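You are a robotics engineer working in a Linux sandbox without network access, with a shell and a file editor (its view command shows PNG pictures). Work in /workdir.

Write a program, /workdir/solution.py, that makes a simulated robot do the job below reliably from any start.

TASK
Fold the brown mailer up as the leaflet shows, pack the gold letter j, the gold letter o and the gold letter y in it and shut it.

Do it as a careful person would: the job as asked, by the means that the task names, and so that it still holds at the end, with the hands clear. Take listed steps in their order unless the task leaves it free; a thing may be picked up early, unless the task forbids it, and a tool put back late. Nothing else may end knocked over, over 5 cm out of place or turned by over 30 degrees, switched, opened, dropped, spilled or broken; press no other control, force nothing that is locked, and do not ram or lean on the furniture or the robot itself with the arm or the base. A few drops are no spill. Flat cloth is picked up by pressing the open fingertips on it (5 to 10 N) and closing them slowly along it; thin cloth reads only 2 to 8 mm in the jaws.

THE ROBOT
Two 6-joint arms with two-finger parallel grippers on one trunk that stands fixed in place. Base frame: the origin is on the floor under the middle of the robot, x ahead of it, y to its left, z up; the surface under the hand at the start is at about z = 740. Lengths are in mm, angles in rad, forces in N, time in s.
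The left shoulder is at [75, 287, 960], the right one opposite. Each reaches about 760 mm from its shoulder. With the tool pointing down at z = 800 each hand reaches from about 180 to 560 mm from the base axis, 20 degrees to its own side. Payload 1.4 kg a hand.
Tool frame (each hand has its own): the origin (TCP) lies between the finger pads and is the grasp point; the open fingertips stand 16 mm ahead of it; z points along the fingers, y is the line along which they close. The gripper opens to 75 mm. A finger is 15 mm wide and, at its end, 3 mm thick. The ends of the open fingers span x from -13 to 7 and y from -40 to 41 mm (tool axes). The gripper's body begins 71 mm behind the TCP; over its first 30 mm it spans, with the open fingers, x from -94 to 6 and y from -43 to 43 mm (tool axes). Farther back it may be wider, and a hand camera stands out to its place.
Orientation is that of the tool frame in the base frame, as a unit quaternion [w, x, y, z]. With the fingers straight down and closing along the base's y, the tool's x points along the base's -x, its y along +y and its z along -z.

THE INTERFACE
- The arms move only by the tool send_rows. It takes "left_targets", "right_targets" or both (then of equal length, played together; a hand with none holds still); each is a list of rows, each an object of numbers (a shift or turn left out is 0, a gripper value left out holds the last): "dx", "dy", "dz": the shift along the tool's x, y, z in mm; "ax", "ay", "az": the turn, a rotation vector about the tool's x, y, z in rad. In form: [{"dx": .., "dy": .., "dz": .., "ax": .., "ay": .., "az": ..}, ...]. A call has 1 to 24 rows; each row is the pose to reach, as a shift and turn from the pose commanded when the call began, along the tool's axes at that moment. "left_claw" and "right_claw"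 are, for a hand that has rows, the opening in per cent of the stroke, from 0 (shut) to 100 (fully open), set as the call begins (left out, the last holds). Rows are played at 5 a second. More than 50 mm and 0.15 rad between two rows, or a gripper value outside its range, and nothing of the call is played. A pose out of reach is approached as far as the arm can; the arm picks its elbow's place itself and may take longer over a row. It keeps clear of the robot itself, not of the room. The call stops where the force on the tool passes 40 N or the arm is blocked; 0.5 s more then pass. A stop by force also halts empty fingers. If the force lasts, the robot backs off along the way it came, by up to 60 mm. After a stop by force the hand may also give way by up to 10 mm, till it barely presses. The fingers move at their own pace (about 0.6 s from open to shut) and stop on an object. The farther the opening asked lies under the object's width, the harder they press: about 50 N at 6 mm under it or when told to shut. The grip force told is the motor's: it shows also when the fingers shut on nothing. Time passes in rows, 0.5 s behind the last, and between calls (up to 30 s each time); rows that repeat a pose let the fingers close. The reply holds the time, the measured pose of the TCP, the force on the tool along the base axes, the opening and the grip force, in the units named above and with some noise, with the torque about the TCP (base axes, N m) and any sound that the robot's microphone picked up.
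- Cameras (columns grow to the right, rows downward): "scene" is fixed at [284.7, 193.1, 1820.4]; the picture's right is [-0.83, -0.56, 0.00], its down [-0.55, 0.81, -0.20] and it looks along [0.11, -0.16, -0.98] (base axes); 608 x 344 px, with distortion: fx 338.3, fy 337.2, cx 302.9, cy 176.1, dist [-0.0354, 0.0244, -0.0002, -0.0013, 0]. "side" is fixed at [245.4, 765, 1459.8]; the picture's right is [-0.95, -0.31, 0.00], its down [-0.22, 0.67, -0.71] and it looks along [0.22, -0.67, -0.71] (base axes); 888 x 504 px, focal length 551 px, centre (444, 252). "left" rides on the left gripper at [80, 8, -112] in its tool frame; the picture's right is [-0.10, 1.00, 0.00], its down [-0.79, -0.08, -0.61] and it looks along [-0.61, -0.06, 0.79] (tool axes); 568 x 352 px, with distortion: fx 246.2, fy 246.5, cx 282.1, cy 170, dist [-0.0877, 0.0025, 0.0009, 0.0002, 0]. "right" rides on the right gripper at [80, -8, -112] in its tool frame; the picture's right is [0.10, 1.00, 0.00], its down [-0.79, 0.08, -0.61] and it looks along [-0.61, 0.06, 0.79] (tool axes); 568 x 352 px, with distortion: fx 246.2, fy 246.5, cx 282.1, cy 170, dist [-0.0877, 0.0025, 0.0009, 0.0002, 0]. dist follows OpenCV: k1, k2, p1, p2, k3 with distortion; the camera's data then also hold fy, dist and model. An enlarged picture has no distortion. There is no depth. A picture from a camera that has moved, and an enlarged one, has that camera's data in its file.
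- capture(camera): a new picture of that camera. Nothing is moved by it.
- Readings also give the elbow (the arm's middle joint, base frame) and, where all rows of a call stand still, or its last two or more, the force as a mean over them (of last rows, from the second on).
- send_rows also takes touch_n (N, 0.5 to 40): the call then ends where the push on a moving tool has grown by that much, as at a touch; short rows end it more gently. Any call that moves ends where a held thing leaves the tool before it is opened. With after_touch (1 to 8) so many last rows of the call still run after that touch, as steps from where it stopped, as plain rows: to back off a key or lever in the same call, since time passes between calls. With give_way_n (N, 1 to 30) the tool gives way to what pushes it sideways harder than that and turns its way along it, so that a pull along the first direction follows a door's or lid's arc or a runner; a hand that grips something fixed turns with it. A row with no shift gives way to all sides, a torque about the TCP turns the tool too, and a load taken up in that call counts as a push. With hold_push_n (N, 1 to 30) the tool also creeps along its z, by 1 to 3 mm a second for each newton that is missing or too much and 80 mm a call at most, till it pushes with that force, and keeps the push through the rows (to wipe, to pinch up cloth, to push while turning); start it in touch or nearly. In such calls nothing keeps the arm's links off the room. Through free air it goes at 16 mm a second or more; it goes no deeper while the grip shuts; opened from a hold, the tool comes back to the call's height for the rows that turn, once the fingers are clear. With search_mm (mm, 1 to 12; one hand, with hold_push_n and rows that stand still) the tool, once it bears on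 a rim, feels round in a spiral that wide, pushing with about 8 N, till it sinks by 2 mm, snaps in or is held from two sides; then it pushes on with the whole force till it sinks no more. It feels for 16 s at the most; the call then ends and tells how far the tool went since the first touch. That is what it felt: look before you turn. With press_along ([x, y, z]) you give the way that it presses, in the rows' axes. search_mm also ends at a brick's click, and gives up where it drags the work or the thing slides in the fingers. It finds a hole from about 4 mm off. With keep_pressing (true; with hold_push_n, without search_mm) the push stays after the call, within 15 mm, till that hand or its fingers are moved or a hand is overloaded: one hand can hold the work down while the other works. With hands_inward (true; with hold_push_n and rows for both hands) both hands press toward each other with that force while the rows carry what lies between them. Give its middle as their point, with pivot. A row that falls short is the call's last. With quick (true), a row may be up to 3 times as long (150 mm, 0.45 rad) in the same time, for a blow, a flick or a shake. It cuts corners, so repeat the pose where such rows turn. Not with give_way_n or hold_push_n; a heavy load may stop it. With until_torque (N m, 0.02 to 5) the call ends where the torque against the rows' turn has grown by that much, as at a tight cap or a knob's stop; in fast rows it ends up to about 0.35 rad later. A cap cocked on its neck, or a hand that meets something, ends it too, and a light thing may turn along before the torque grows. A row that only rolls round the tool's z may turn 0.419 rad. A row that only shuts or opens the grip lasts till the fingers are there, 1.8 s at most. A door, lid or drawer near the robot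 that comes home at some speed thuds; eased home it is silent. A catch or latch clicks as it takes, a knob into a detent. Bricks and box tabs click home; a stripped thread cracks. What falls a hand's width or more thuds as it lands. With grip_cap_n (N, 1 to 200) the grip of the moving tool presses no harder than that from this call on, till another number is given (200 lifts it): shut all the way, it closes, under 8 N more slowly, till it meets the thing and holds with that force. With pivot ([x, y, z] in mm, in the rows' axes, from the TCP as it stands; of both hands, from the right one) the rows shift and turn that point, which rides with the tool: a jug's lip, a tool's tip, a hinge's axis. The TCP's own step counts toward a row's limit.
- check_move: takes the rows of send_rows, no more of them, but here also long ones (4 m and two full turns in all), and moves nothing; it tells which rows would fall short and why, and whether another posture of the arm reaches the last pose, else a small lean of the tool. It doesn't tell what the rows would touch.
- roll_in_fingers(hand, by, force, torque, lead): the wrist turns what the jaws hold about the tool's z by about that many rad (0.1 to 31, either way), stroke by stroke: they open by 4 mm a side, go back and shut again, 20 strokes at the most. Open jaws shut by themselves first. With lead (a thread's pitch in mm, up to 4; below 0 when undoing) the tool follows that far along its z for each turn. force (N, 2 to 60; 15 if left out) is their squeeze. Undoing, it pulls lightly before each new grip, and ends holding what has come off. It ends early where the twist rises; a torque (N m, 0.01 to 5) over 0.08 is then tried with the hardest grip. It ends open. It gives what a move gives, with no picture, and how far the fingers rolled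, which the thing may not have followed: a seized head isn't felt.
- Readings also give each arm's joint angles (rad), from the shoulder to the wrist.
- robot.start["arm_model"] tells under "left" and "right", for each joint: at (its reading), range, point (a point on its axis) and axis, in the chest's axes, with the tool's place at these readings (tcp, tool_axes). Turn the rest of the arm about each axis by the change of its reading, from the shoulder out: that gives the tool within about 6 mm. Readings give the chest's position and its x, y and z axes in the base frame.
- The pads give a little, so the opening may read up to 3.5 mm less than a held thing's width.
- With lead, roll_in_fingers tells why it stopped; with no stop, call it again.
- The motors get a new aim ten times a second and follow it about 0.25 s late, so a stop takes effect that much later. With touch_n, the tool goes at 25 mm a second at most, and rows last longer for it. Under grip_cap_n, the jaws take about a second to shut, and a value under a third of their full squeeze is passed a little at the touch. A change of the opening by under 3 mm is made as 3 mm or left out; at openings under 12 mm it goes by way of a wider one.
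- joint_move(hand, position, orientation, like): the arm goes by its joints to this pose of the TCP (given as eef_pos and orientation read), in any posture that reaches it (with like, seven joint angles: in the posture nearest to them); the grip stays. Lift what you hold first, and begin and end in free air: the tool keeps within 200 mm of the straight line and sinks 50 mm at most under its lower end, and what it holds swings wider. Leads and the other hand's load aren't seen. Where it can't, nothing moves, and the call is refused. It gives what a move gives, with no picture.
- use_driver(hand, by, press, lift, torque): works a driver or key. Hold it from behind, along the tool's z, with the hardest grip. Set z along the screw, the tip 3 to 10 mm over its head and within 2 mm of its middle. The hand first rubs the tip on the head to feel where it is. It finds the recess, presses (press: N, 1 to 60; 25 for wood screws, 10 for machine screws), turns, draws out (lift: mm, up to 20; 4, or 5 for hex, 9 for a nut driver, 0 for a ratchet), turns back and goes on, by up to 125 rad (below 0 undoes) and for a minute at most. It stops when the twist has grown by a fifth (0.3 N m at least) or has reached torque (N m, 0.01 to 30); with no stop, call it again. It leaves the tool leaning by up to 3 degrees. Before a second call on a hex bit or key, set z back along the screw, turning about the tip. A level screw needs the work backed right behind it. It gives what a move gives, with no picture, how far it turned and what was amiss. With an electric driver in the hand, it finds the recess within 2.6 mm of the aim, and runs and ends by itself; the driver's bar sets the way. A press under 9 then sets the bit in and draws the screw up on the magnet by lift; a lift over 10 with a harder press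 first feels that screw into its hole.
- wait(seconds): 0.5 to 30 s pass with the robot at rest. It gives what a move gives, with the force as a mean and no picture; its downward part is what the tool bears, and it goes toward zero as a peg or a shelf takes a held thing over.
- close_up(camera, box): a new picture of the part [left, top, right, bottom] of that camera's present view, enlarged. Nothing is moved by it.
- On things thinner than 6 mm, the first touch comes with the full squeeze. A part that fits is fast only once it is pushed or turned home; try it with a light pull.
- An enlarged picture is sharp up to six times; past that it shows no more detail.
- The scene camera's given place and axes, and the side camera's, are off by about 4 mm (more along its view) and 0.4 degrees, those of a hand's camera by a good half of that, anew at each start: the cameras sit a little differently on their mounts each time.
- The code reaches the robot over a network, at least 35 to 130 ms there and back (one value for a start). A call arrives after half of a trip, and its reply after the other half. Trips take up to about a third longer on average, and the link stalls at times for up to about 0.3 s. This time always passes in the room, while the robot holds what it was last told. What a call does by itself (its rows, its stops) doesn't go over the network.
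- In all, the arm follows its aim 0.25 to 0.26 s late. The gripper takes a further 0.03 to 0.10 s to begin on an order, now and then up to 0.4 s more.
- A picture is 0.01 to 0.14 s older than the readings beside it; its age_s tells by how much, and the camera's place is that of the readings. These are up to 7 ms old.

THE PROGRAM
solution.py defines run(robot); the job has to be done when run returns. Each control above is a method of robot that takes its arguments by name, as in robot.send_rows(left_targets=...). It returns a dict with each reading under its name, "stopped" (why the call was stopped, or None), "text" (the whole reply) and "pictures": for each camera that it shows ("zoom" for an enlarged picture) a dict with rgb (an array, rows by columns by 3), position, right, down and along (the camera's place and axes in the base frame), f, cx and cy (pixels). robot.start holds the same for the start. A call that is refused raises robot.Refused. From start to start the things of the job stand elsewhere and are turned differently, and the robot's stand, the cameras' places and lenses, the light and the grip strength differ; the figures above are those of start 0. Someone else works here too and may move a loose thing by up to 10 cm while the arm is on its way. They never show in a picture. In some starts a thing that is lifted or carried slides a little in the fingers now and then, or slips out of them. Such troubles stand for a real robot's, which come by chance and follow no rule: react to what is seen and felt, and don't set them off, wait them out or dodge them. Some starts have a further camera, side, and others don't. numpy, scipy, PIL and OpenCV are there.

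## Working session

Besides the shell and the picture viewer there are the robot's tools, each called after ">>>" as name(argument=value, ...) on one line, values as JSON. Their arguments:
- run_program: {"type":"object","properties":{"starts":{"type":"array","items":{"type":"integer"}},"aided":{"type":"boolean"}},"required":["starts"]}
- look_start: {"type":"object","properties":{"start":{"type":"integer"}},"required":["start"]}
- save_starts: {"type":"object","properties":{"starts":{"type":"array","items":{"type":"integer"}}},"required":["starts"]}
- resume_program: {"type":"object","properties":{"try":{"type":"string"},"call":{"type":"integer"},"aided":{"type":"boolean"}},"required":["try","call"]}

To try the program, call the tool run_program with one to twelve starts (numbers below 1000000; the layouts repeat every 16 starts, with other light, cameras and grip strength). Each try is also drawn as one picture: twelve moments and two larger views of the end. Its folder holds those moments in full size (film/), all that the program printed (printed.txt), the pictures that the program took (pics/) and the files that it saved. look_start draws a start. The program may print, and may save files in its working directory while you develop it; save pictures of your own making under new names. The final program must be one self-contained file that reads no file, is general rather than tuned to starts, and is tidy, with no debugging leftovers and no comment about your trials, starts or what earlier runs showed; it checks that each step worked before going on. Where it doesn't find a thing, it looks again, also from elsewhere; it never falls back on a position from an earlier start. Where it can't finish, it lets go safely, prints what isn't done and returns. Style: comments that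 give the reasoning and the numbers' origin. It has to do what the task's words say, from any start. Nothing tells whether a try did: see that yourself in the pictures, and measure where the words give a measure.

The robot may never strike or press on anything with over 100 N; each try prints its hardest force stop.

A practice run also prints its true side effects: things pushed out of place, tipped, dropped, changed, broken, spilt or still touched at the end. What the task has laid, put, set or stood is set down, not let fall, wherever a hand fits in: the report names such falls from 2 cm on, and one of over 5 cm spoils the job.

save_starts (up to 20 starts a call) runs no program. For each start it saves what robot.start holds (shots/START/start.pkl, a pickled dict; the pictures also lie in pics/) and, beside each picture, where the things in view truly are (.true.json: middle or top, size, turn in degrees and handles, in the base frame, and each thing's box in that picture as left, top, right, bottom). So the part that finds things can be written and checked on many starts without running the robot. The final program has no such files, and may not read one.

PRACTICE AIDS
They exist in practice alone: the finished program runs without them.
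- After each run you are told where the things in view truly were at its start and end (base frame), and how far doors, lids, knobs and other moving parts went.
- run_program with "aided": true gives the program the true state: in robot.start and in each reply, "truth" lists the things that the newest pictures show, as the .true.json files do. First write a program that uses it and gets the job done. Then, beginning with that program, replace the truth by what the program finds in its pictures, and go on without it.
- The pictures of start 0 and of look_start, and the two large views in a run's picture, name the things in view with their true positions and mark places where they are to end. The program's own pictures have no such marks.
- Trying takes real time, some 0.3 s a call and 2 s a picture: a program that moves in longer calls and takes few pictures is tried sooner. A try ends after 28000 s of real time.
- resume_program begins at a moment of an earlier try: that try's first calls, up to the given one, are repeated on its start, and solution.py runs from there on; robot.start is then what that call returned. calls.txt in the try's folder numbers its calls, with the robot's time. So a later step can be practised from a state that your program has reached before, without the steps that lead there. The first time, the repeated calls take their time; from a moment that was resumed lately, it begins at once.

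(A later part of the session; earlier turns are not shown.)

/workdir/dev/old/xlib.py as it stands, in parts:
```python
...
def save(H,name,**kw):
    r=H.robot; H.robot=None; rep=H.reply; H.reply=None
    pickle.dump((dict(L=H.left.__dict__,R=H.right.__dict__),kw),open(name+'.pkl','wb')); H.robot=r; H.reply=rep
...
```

View /workdir/dev/inside.png

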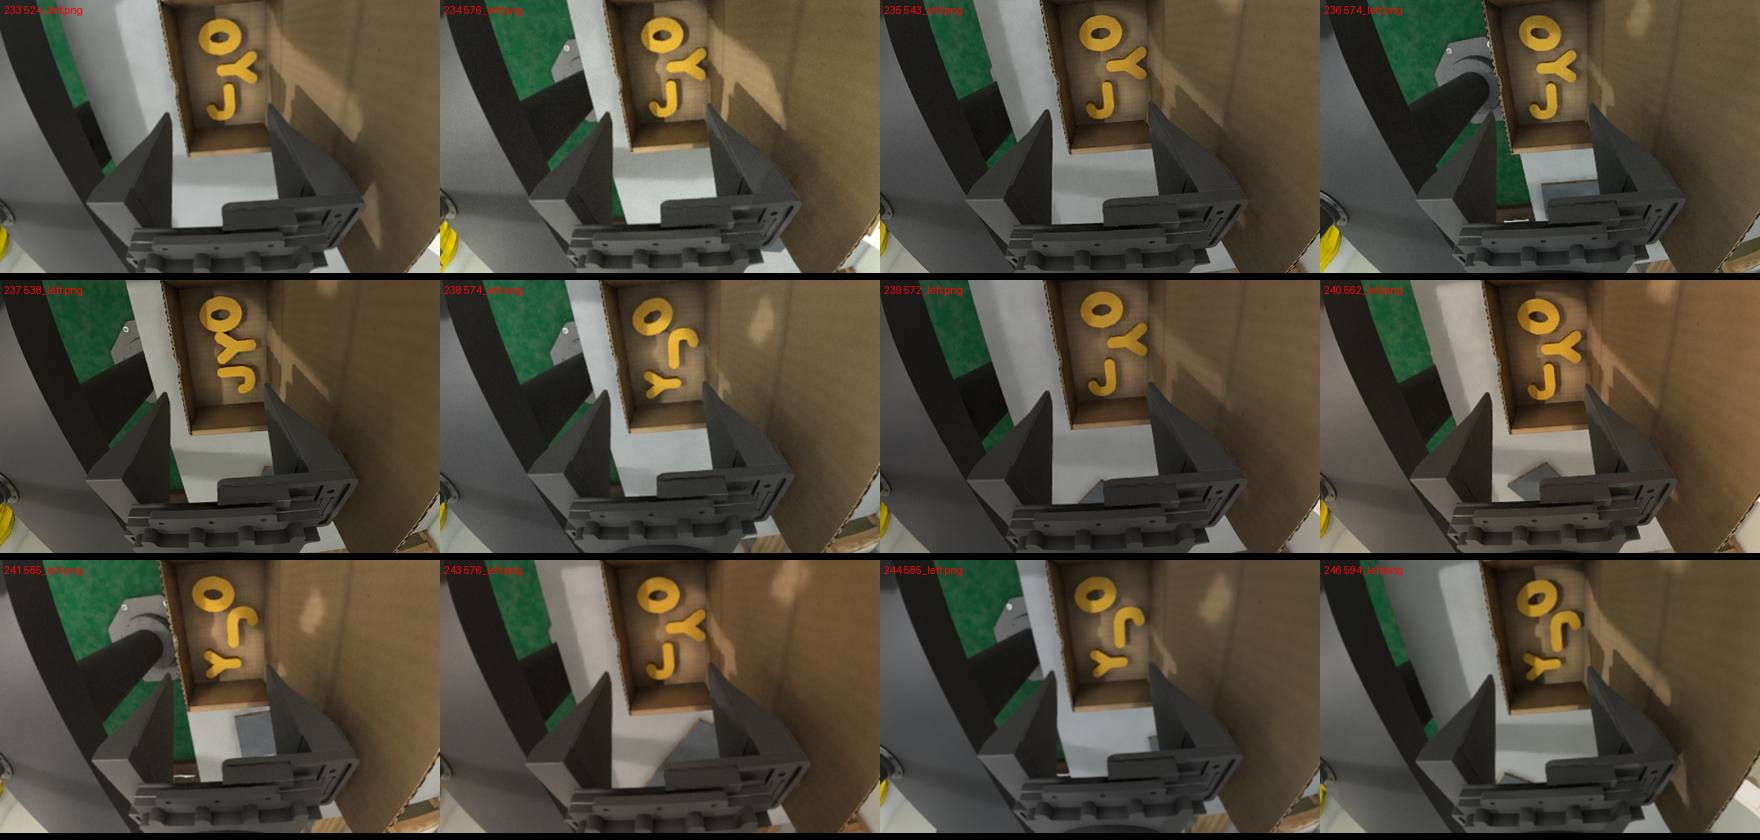

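View /workdir/dev/shut.png

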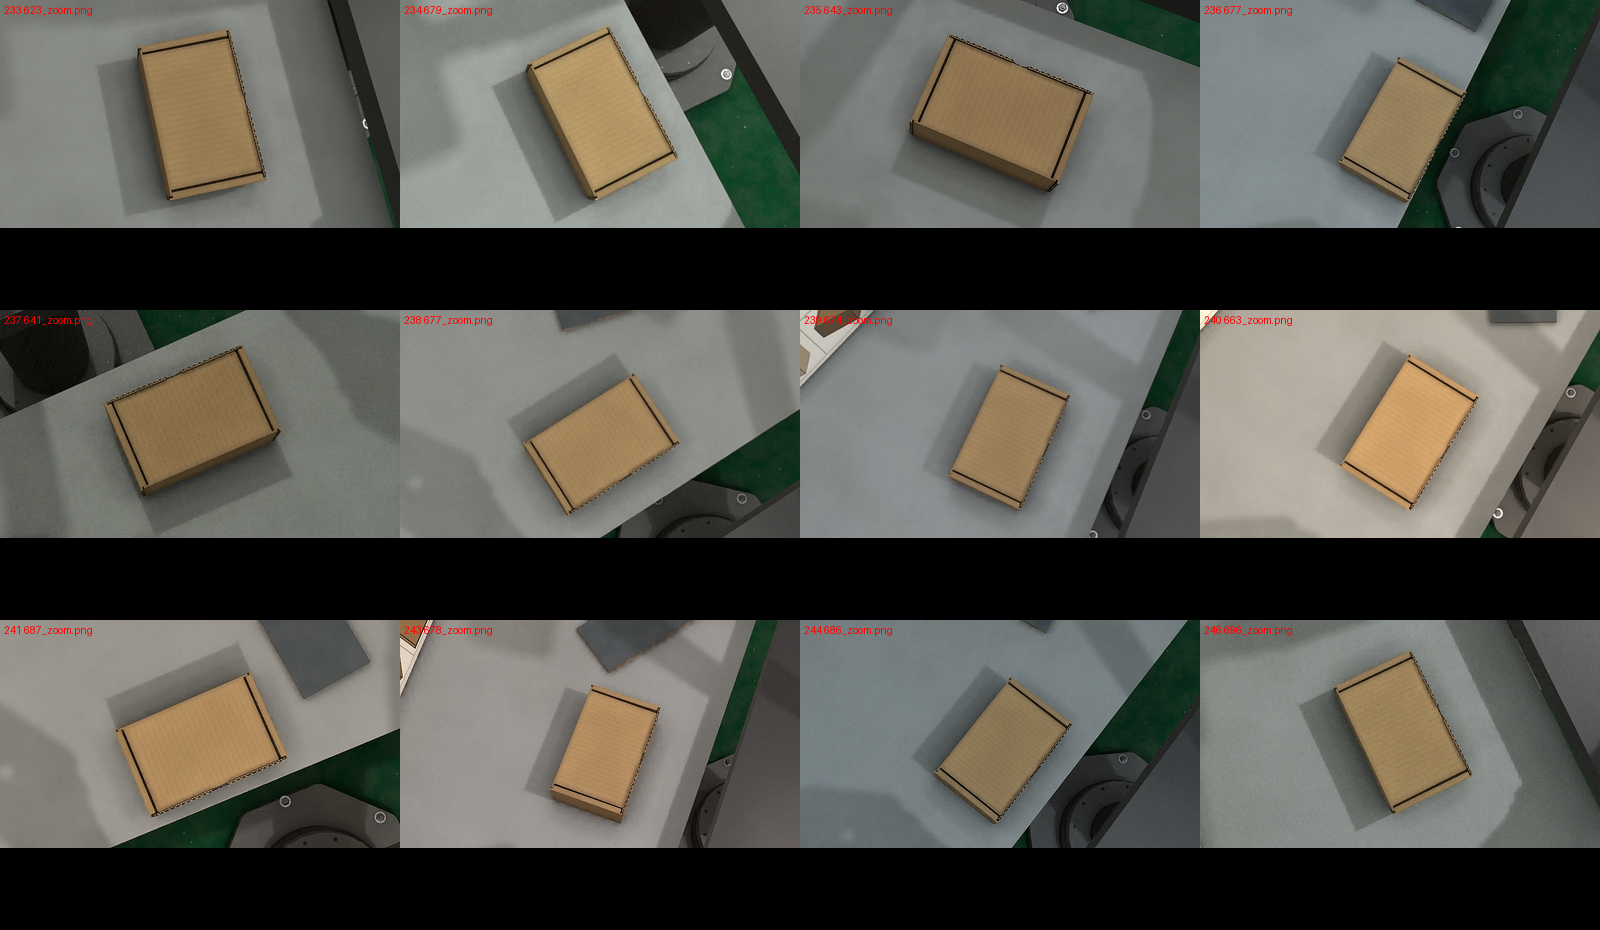

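View /workdir/dev/shut_left.png

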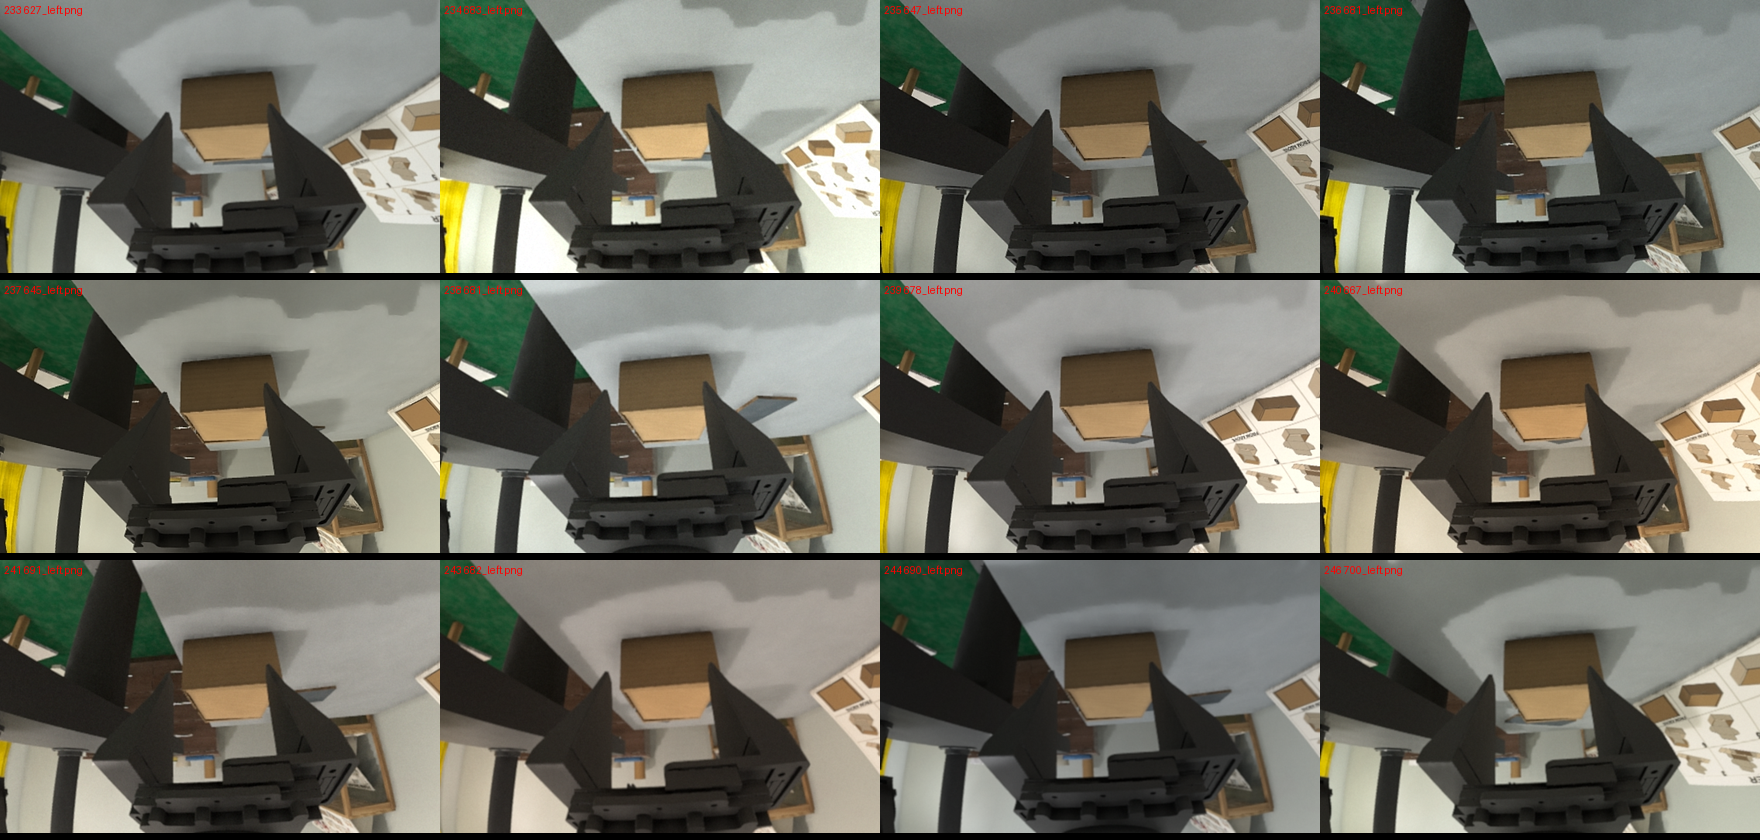

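```bash
cd /workdir; grep -n "is not in the fingers" -B45 -A25 solution.py | sed -n 1,170p; head -3 runs/079_start234/calls.txt; grep -n -i "left the\|leaves\|slip\|thud\|dropped" runs/079_start234/calls.txt runs/079_start244/calls.txt | head
```

```text
1995-        wide grips of each hand: (cost, grip, tool when the letter is set down, the letter's pose then)."""
1996-        letter, later = self.letters[name], list(LETTERS)[list(LETTERS).index(name) + 1:]
1997-        others = [other.points() for other in self.letters.values() if other.name in later]
1998-        best = (np.inf,)
1999-        for arm, extra in ((self.right, 0), (self.left, 25)):      # the left arm has to reach past the upright lid
2000-            grips = pick_choices(arm, letter, self.box, others) if extra < best[0] else []
2001-            for grip in [g for g in grips if g.width < 25][:4] + [g for g in grips if g.width >= 25][:4]:
2002-                if extra + grip.cost < best[0]:
2003-                    price, *placing = place_choice(letter, grip, self.box, slot, packed)
2004-                    best = min(best, (extra + grip.cost + price, grip, *placing), key=lambda plan: plan[0])
2005-        return best
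2006-
2007-    def share_slots(self, names):
2008-        """A slot for each letter, such that they are easiest to set down one after the other."""
2009-        def total(slots):
2010-            packed, costs = [other.points() for other in self.packed.values()], []
2011-            for name, slot in zip(names, slots):
2012-                cost, *plan = self.plan_packing(name, slot, packed)
2013-                costs.append(min(cost, 50))
2014-                packed += [self.letters[name].points(plan[-1])] if plan else []
2015-            return sum(costs)
2016-
2017-        free = sorted(SLOTS, key=lambda v: -min((abs(v - p.place[1, 3]) for p in self.packed.values()), default=0))
2018-        return min(itertools.permutations(free[:len(names)]), key=total)
2019-
2020-    def pack_letters(self):
2021-        self.bring_back()
2022-        for letter in self.strays():
2023-            self.shift_letter(letter)
2024-        names = [name for name in LETTERS if name not in self.packed]
2025-        self.letters = self.find_letters(names)
2026-        expect(all(name in self.letters for name in names), "a letter is not to be seen")
2027-        for name, slot in zip(names, self.share_slots(names)):
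2028-            if name != names[0]:      # the one before may have turned in the fingers
2029-                self.see_packed()
2030-            cost, *plan = self.plan_packing(name, slot, [other.points() for other in self.packed.values()])
2031-            expect(np.isfinite(cost), f"no hand can take the letter {name}")
2032-            self.pack(self.letters[name], *plan)
2033-
2034-    def pack(self, letter, grip, down, lying):
2035-        """Pick a letter up, by the hand's own camera, and set it down on the floor with the tool at down.
2036-        It is carried 100 mm up, over the 78 mm walls."""
2037-        arm = grip.arm
2038-
2039-        def check_grip():
2040:            expect(arm.width > 3, f"the letter {letter.name} is not in the fingers")
2041-
2042-        self.park(self.hands.other(arm))
2043-        self.travel(arm, inv(self.box) @ backed_off(letter.place @ grip.take, 95), min(grip.width + 22, 75))
2044-        seen = self.see_letter(arm, letter)
2045-        expect(seen.score > 0.6 and gap(seen.place, letter.place, 40) < 28, f"the letter {letter.name} has been moved")
2046-        take = seen.place @ grip.take
2047-        self.reach(arm, [inv(self.box) @ backed_off(take, distance) for distance in (70, 30, 8, 0)])
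2048-        self.go(arm, self.aimed(arm), jaws=0, grip_cap_n=SOFT_GRIP, rest=6)      # capped jaws take over a second
2049-        check_grip()
2050-        load = letter.points(inv(pad_at(grip.frame, grip.lean))) * 1.25      # the centre line, grown by a stroke
2051-        try:
2052-            self.go(arm, inv(self.box) @ up(take, 30), 60)
2053-            check_grip()
2054-            for _ in range(3):      # till the hand is over the mailer as that lies now
2055-                self.travel(arm, up(down, 100), load=load, speed=170)
2056-                check_grip()
2057-                if self.look() < 10:
2058-                    break
2059-            self.reach(arm, [up(down, height) for height in (90, 24, 6, -1)])
2060-        except Setback:
2061-            if arm.width > 3:      # back to where it lay, so that letting go does not drop it
2062-                self.travel(arm, inv(self.box) @ up(take, 30), load=load, speed=120)
2063-                self.go(arm, inv(self.box) @ take, 60)
2064-            raise
2065-        check_grip()
1 1.6 s joint_move
2 3.7 s joint_move
3 3.7 s capture
```

```bash
cd /workdir; for s in 234 244; do ls runs/079_start$s/pics/*.png | awk -F/ '{print $NF}' | awk -F_ '$1>430 && $1<590' | tr '\n' ' '; echo; done; grep -n -E "open\(|pickle|imread|imwrite|\.save\(|truth|np\.load|TODO|debug" solution.py; sed -n 1,45p solution.py; cmp solution.py runs/079_start246/solution.py && echo identical-to-tested
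```

```text
447_zoom.png 455_zoom.png 467_zoom.png 468_scene.png 469_zoom.png 470_zoom.png 471_zoom.png 475_right.png 484_zoom.png 495_zoom.png 497_left.png 503_right.png 511_zoom.png 523_zoom.png 525_left.png 529_right.png 540_zoom.png 543_zoom.png 545_left.png 548_scene.png 549_zoom.png 550_scene.png 551_zoom.png 555_right.png 563_zoom.png 571_zoom.png 574_zoom.png 576_left.png 580_zoom.png 585_zoom.png 
434_zoom.png 443_zoom.png 454_zoom.png 455_scene.png 456_zoom.png 457_zoom.png 458_zoom.png 462_right.png 471_zoom.png 482_zoom.png 484_left.png 489_right.png 501_zoom.png 504_zoom.png 506_left.png 508_scene.png 509_zoom.png 510_zoom.png 511_scene.png 512_zoom.png 513_zoom.png 517_right.png 525_zoom.png 537_zoom.png 539_left.png 543_right.png 551_zoom.png 560_zoom.png 563_zoom.png 565_left.png 568_zoom.png 579_scene.png 580_zoom.png 583_zoom.png 585_left.png 588_zoom.png 
"""Folds the brown mailer up, packs the gold letters j, o and y in it and shuts it.

The card springs back: a crease bent to an angle a comes to rest at about 0.6 (a - 15 degrees).  Two hands cannot
hold two walls, four ears and a side flap at once, so the ears and flaps are creased beforehand on the table.
Then the box goes up as the leaflet shows: front and back with their ears in, each side flap up and over the ears
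till its tabs click, the letters in, the lid's wings and tuck folded, the lid shut.

The arms' readings are some degrees off, more than 3 mm card allows.  So each arm is first fitted to what its
camera sees of the flat blank, and all paths are laid out in the frame of the mailer, which the scene camera
follows.  Every step ends with a check, and is repeated if that fails.

Lengths are in mm and forces in N.  Angles of creases and of the hand's attitude are in degrees, all others in rad.
"""

import collections
import contextlib
import itertools
import re

import cv2
import numpy as np
from scipy.ndimage import map_coordinates
from scipy.optimize import least_squares
from scipy.spatial import cKDTree
from scipy.spatial.transform import Rotation

TABLE = 740.0          # the stated height of the table top
DEG = np.pi / 180


# --------------------------------------------------------------------------
# Geometry.  Poses are 4 x 4 matrices.
# --------------------------------------------------------------------------

def rot(vector):
    """The matrix of a rotation vector."""
    angle = float(np.linalg.norm(vector))
    if angle < 1e-12:
        return np.eye(3)
    x, y, z = np.asarray(vector, float) / angle
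    k = np.array([[0, -z, y], [z, 0, -x], [-y, x, 0]])
    return np.eye(3) + np.sin(angle) * k + (1 - np.cos(angle)) * k @ k


def rx(a):
identical-to-tested
```

```bash
cd /workdir; sed -n 529,547p runs/079_start234/calls.txt; echo; sed -n 489,507p runs/079_start244/calls.txt; python3 - <<'E'
from PIL import Image, ImageDraw
L=[('234',['529_right','540_zoom','543_zoom','548_scene','549_zoom','555_right']),('244',['489_right','501_zoom','504_zoom','508_scene','509_zoom','517_right'])]
w,h=560,350
M=Image.new('RGB',(3*w,4*h))
i=0
for s,fs in L:
    for f in fs:
        im=Image.open(f'runs/079_start{s}/pics/{f}.png').convert('RGB'); im.thumbnail((w,h),Image.LANCZOS)
        ImageDraw.Draw(im).text((4,4),s+' '+f,fill=(255,0,0))
        M.paste(im,(i%3*w,i//3*h)); i+=1
M.save('dev/m.png')
E
```

```text
529 1050.2 s send_rows
530 1050.3 s close_up
531 1051.9 s send_rows
532 1053.1 s send_rows
533 1054.3 s send_rows
534 1055.5 s send_rows
535 1056.7 s send_rows
536 1058.1 s send_rows
537 1059.5 s send_rows
538 1060.8 s send_rows
539 1062.0 s send_rows
540 1063.0 s send_rows
541 1066.2 s send_rows
542 1071.4 s send_rows
543 1072.4 s send_rows
544 1073.9 s send_rows
545 1075.9 s send_rows
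546 1081.2 s send_rows
547 1086.8 s send_rows

489 949.8 s send_rows
490 950.9 s wait
491 951.0 s capture
492 952.3 s send_rows
493 953.7 s send_rows
494 954.9 s send_rows
495 955.9 s send_rows
496 959.5 s send_rows
497 960.8 s send_rows
498 970.2 s send_rows
499 970.3 s close_up
500 972.0 s send_rows
501 973.6 s send_rows
502 974.8 s send_rows
503 975.8 s send_rows
504 977.0 s send_rows
505 978.8 s send_rows
506 984.9 s send_rows
507 985.0 s close_up
```

View /workdir/dev/m.png

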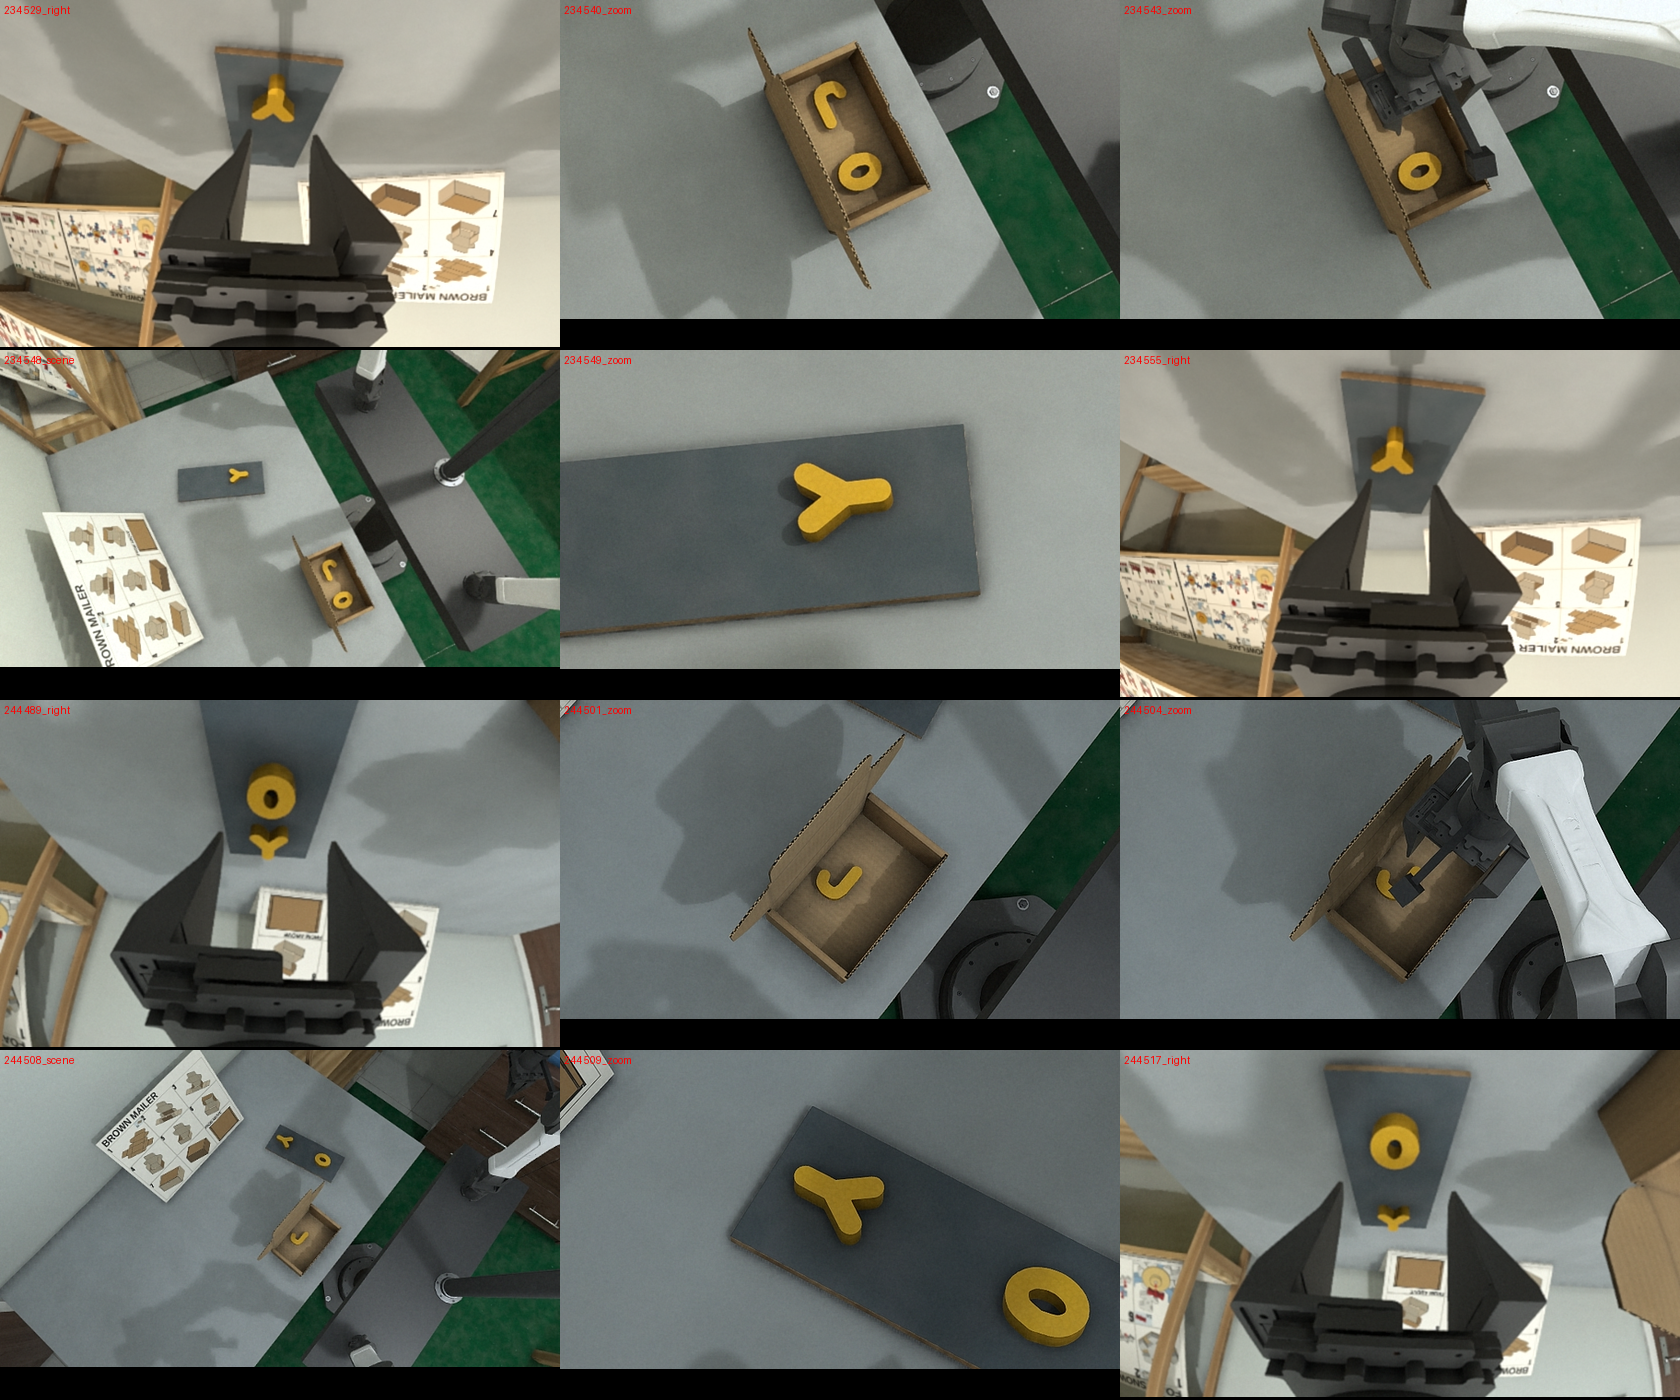

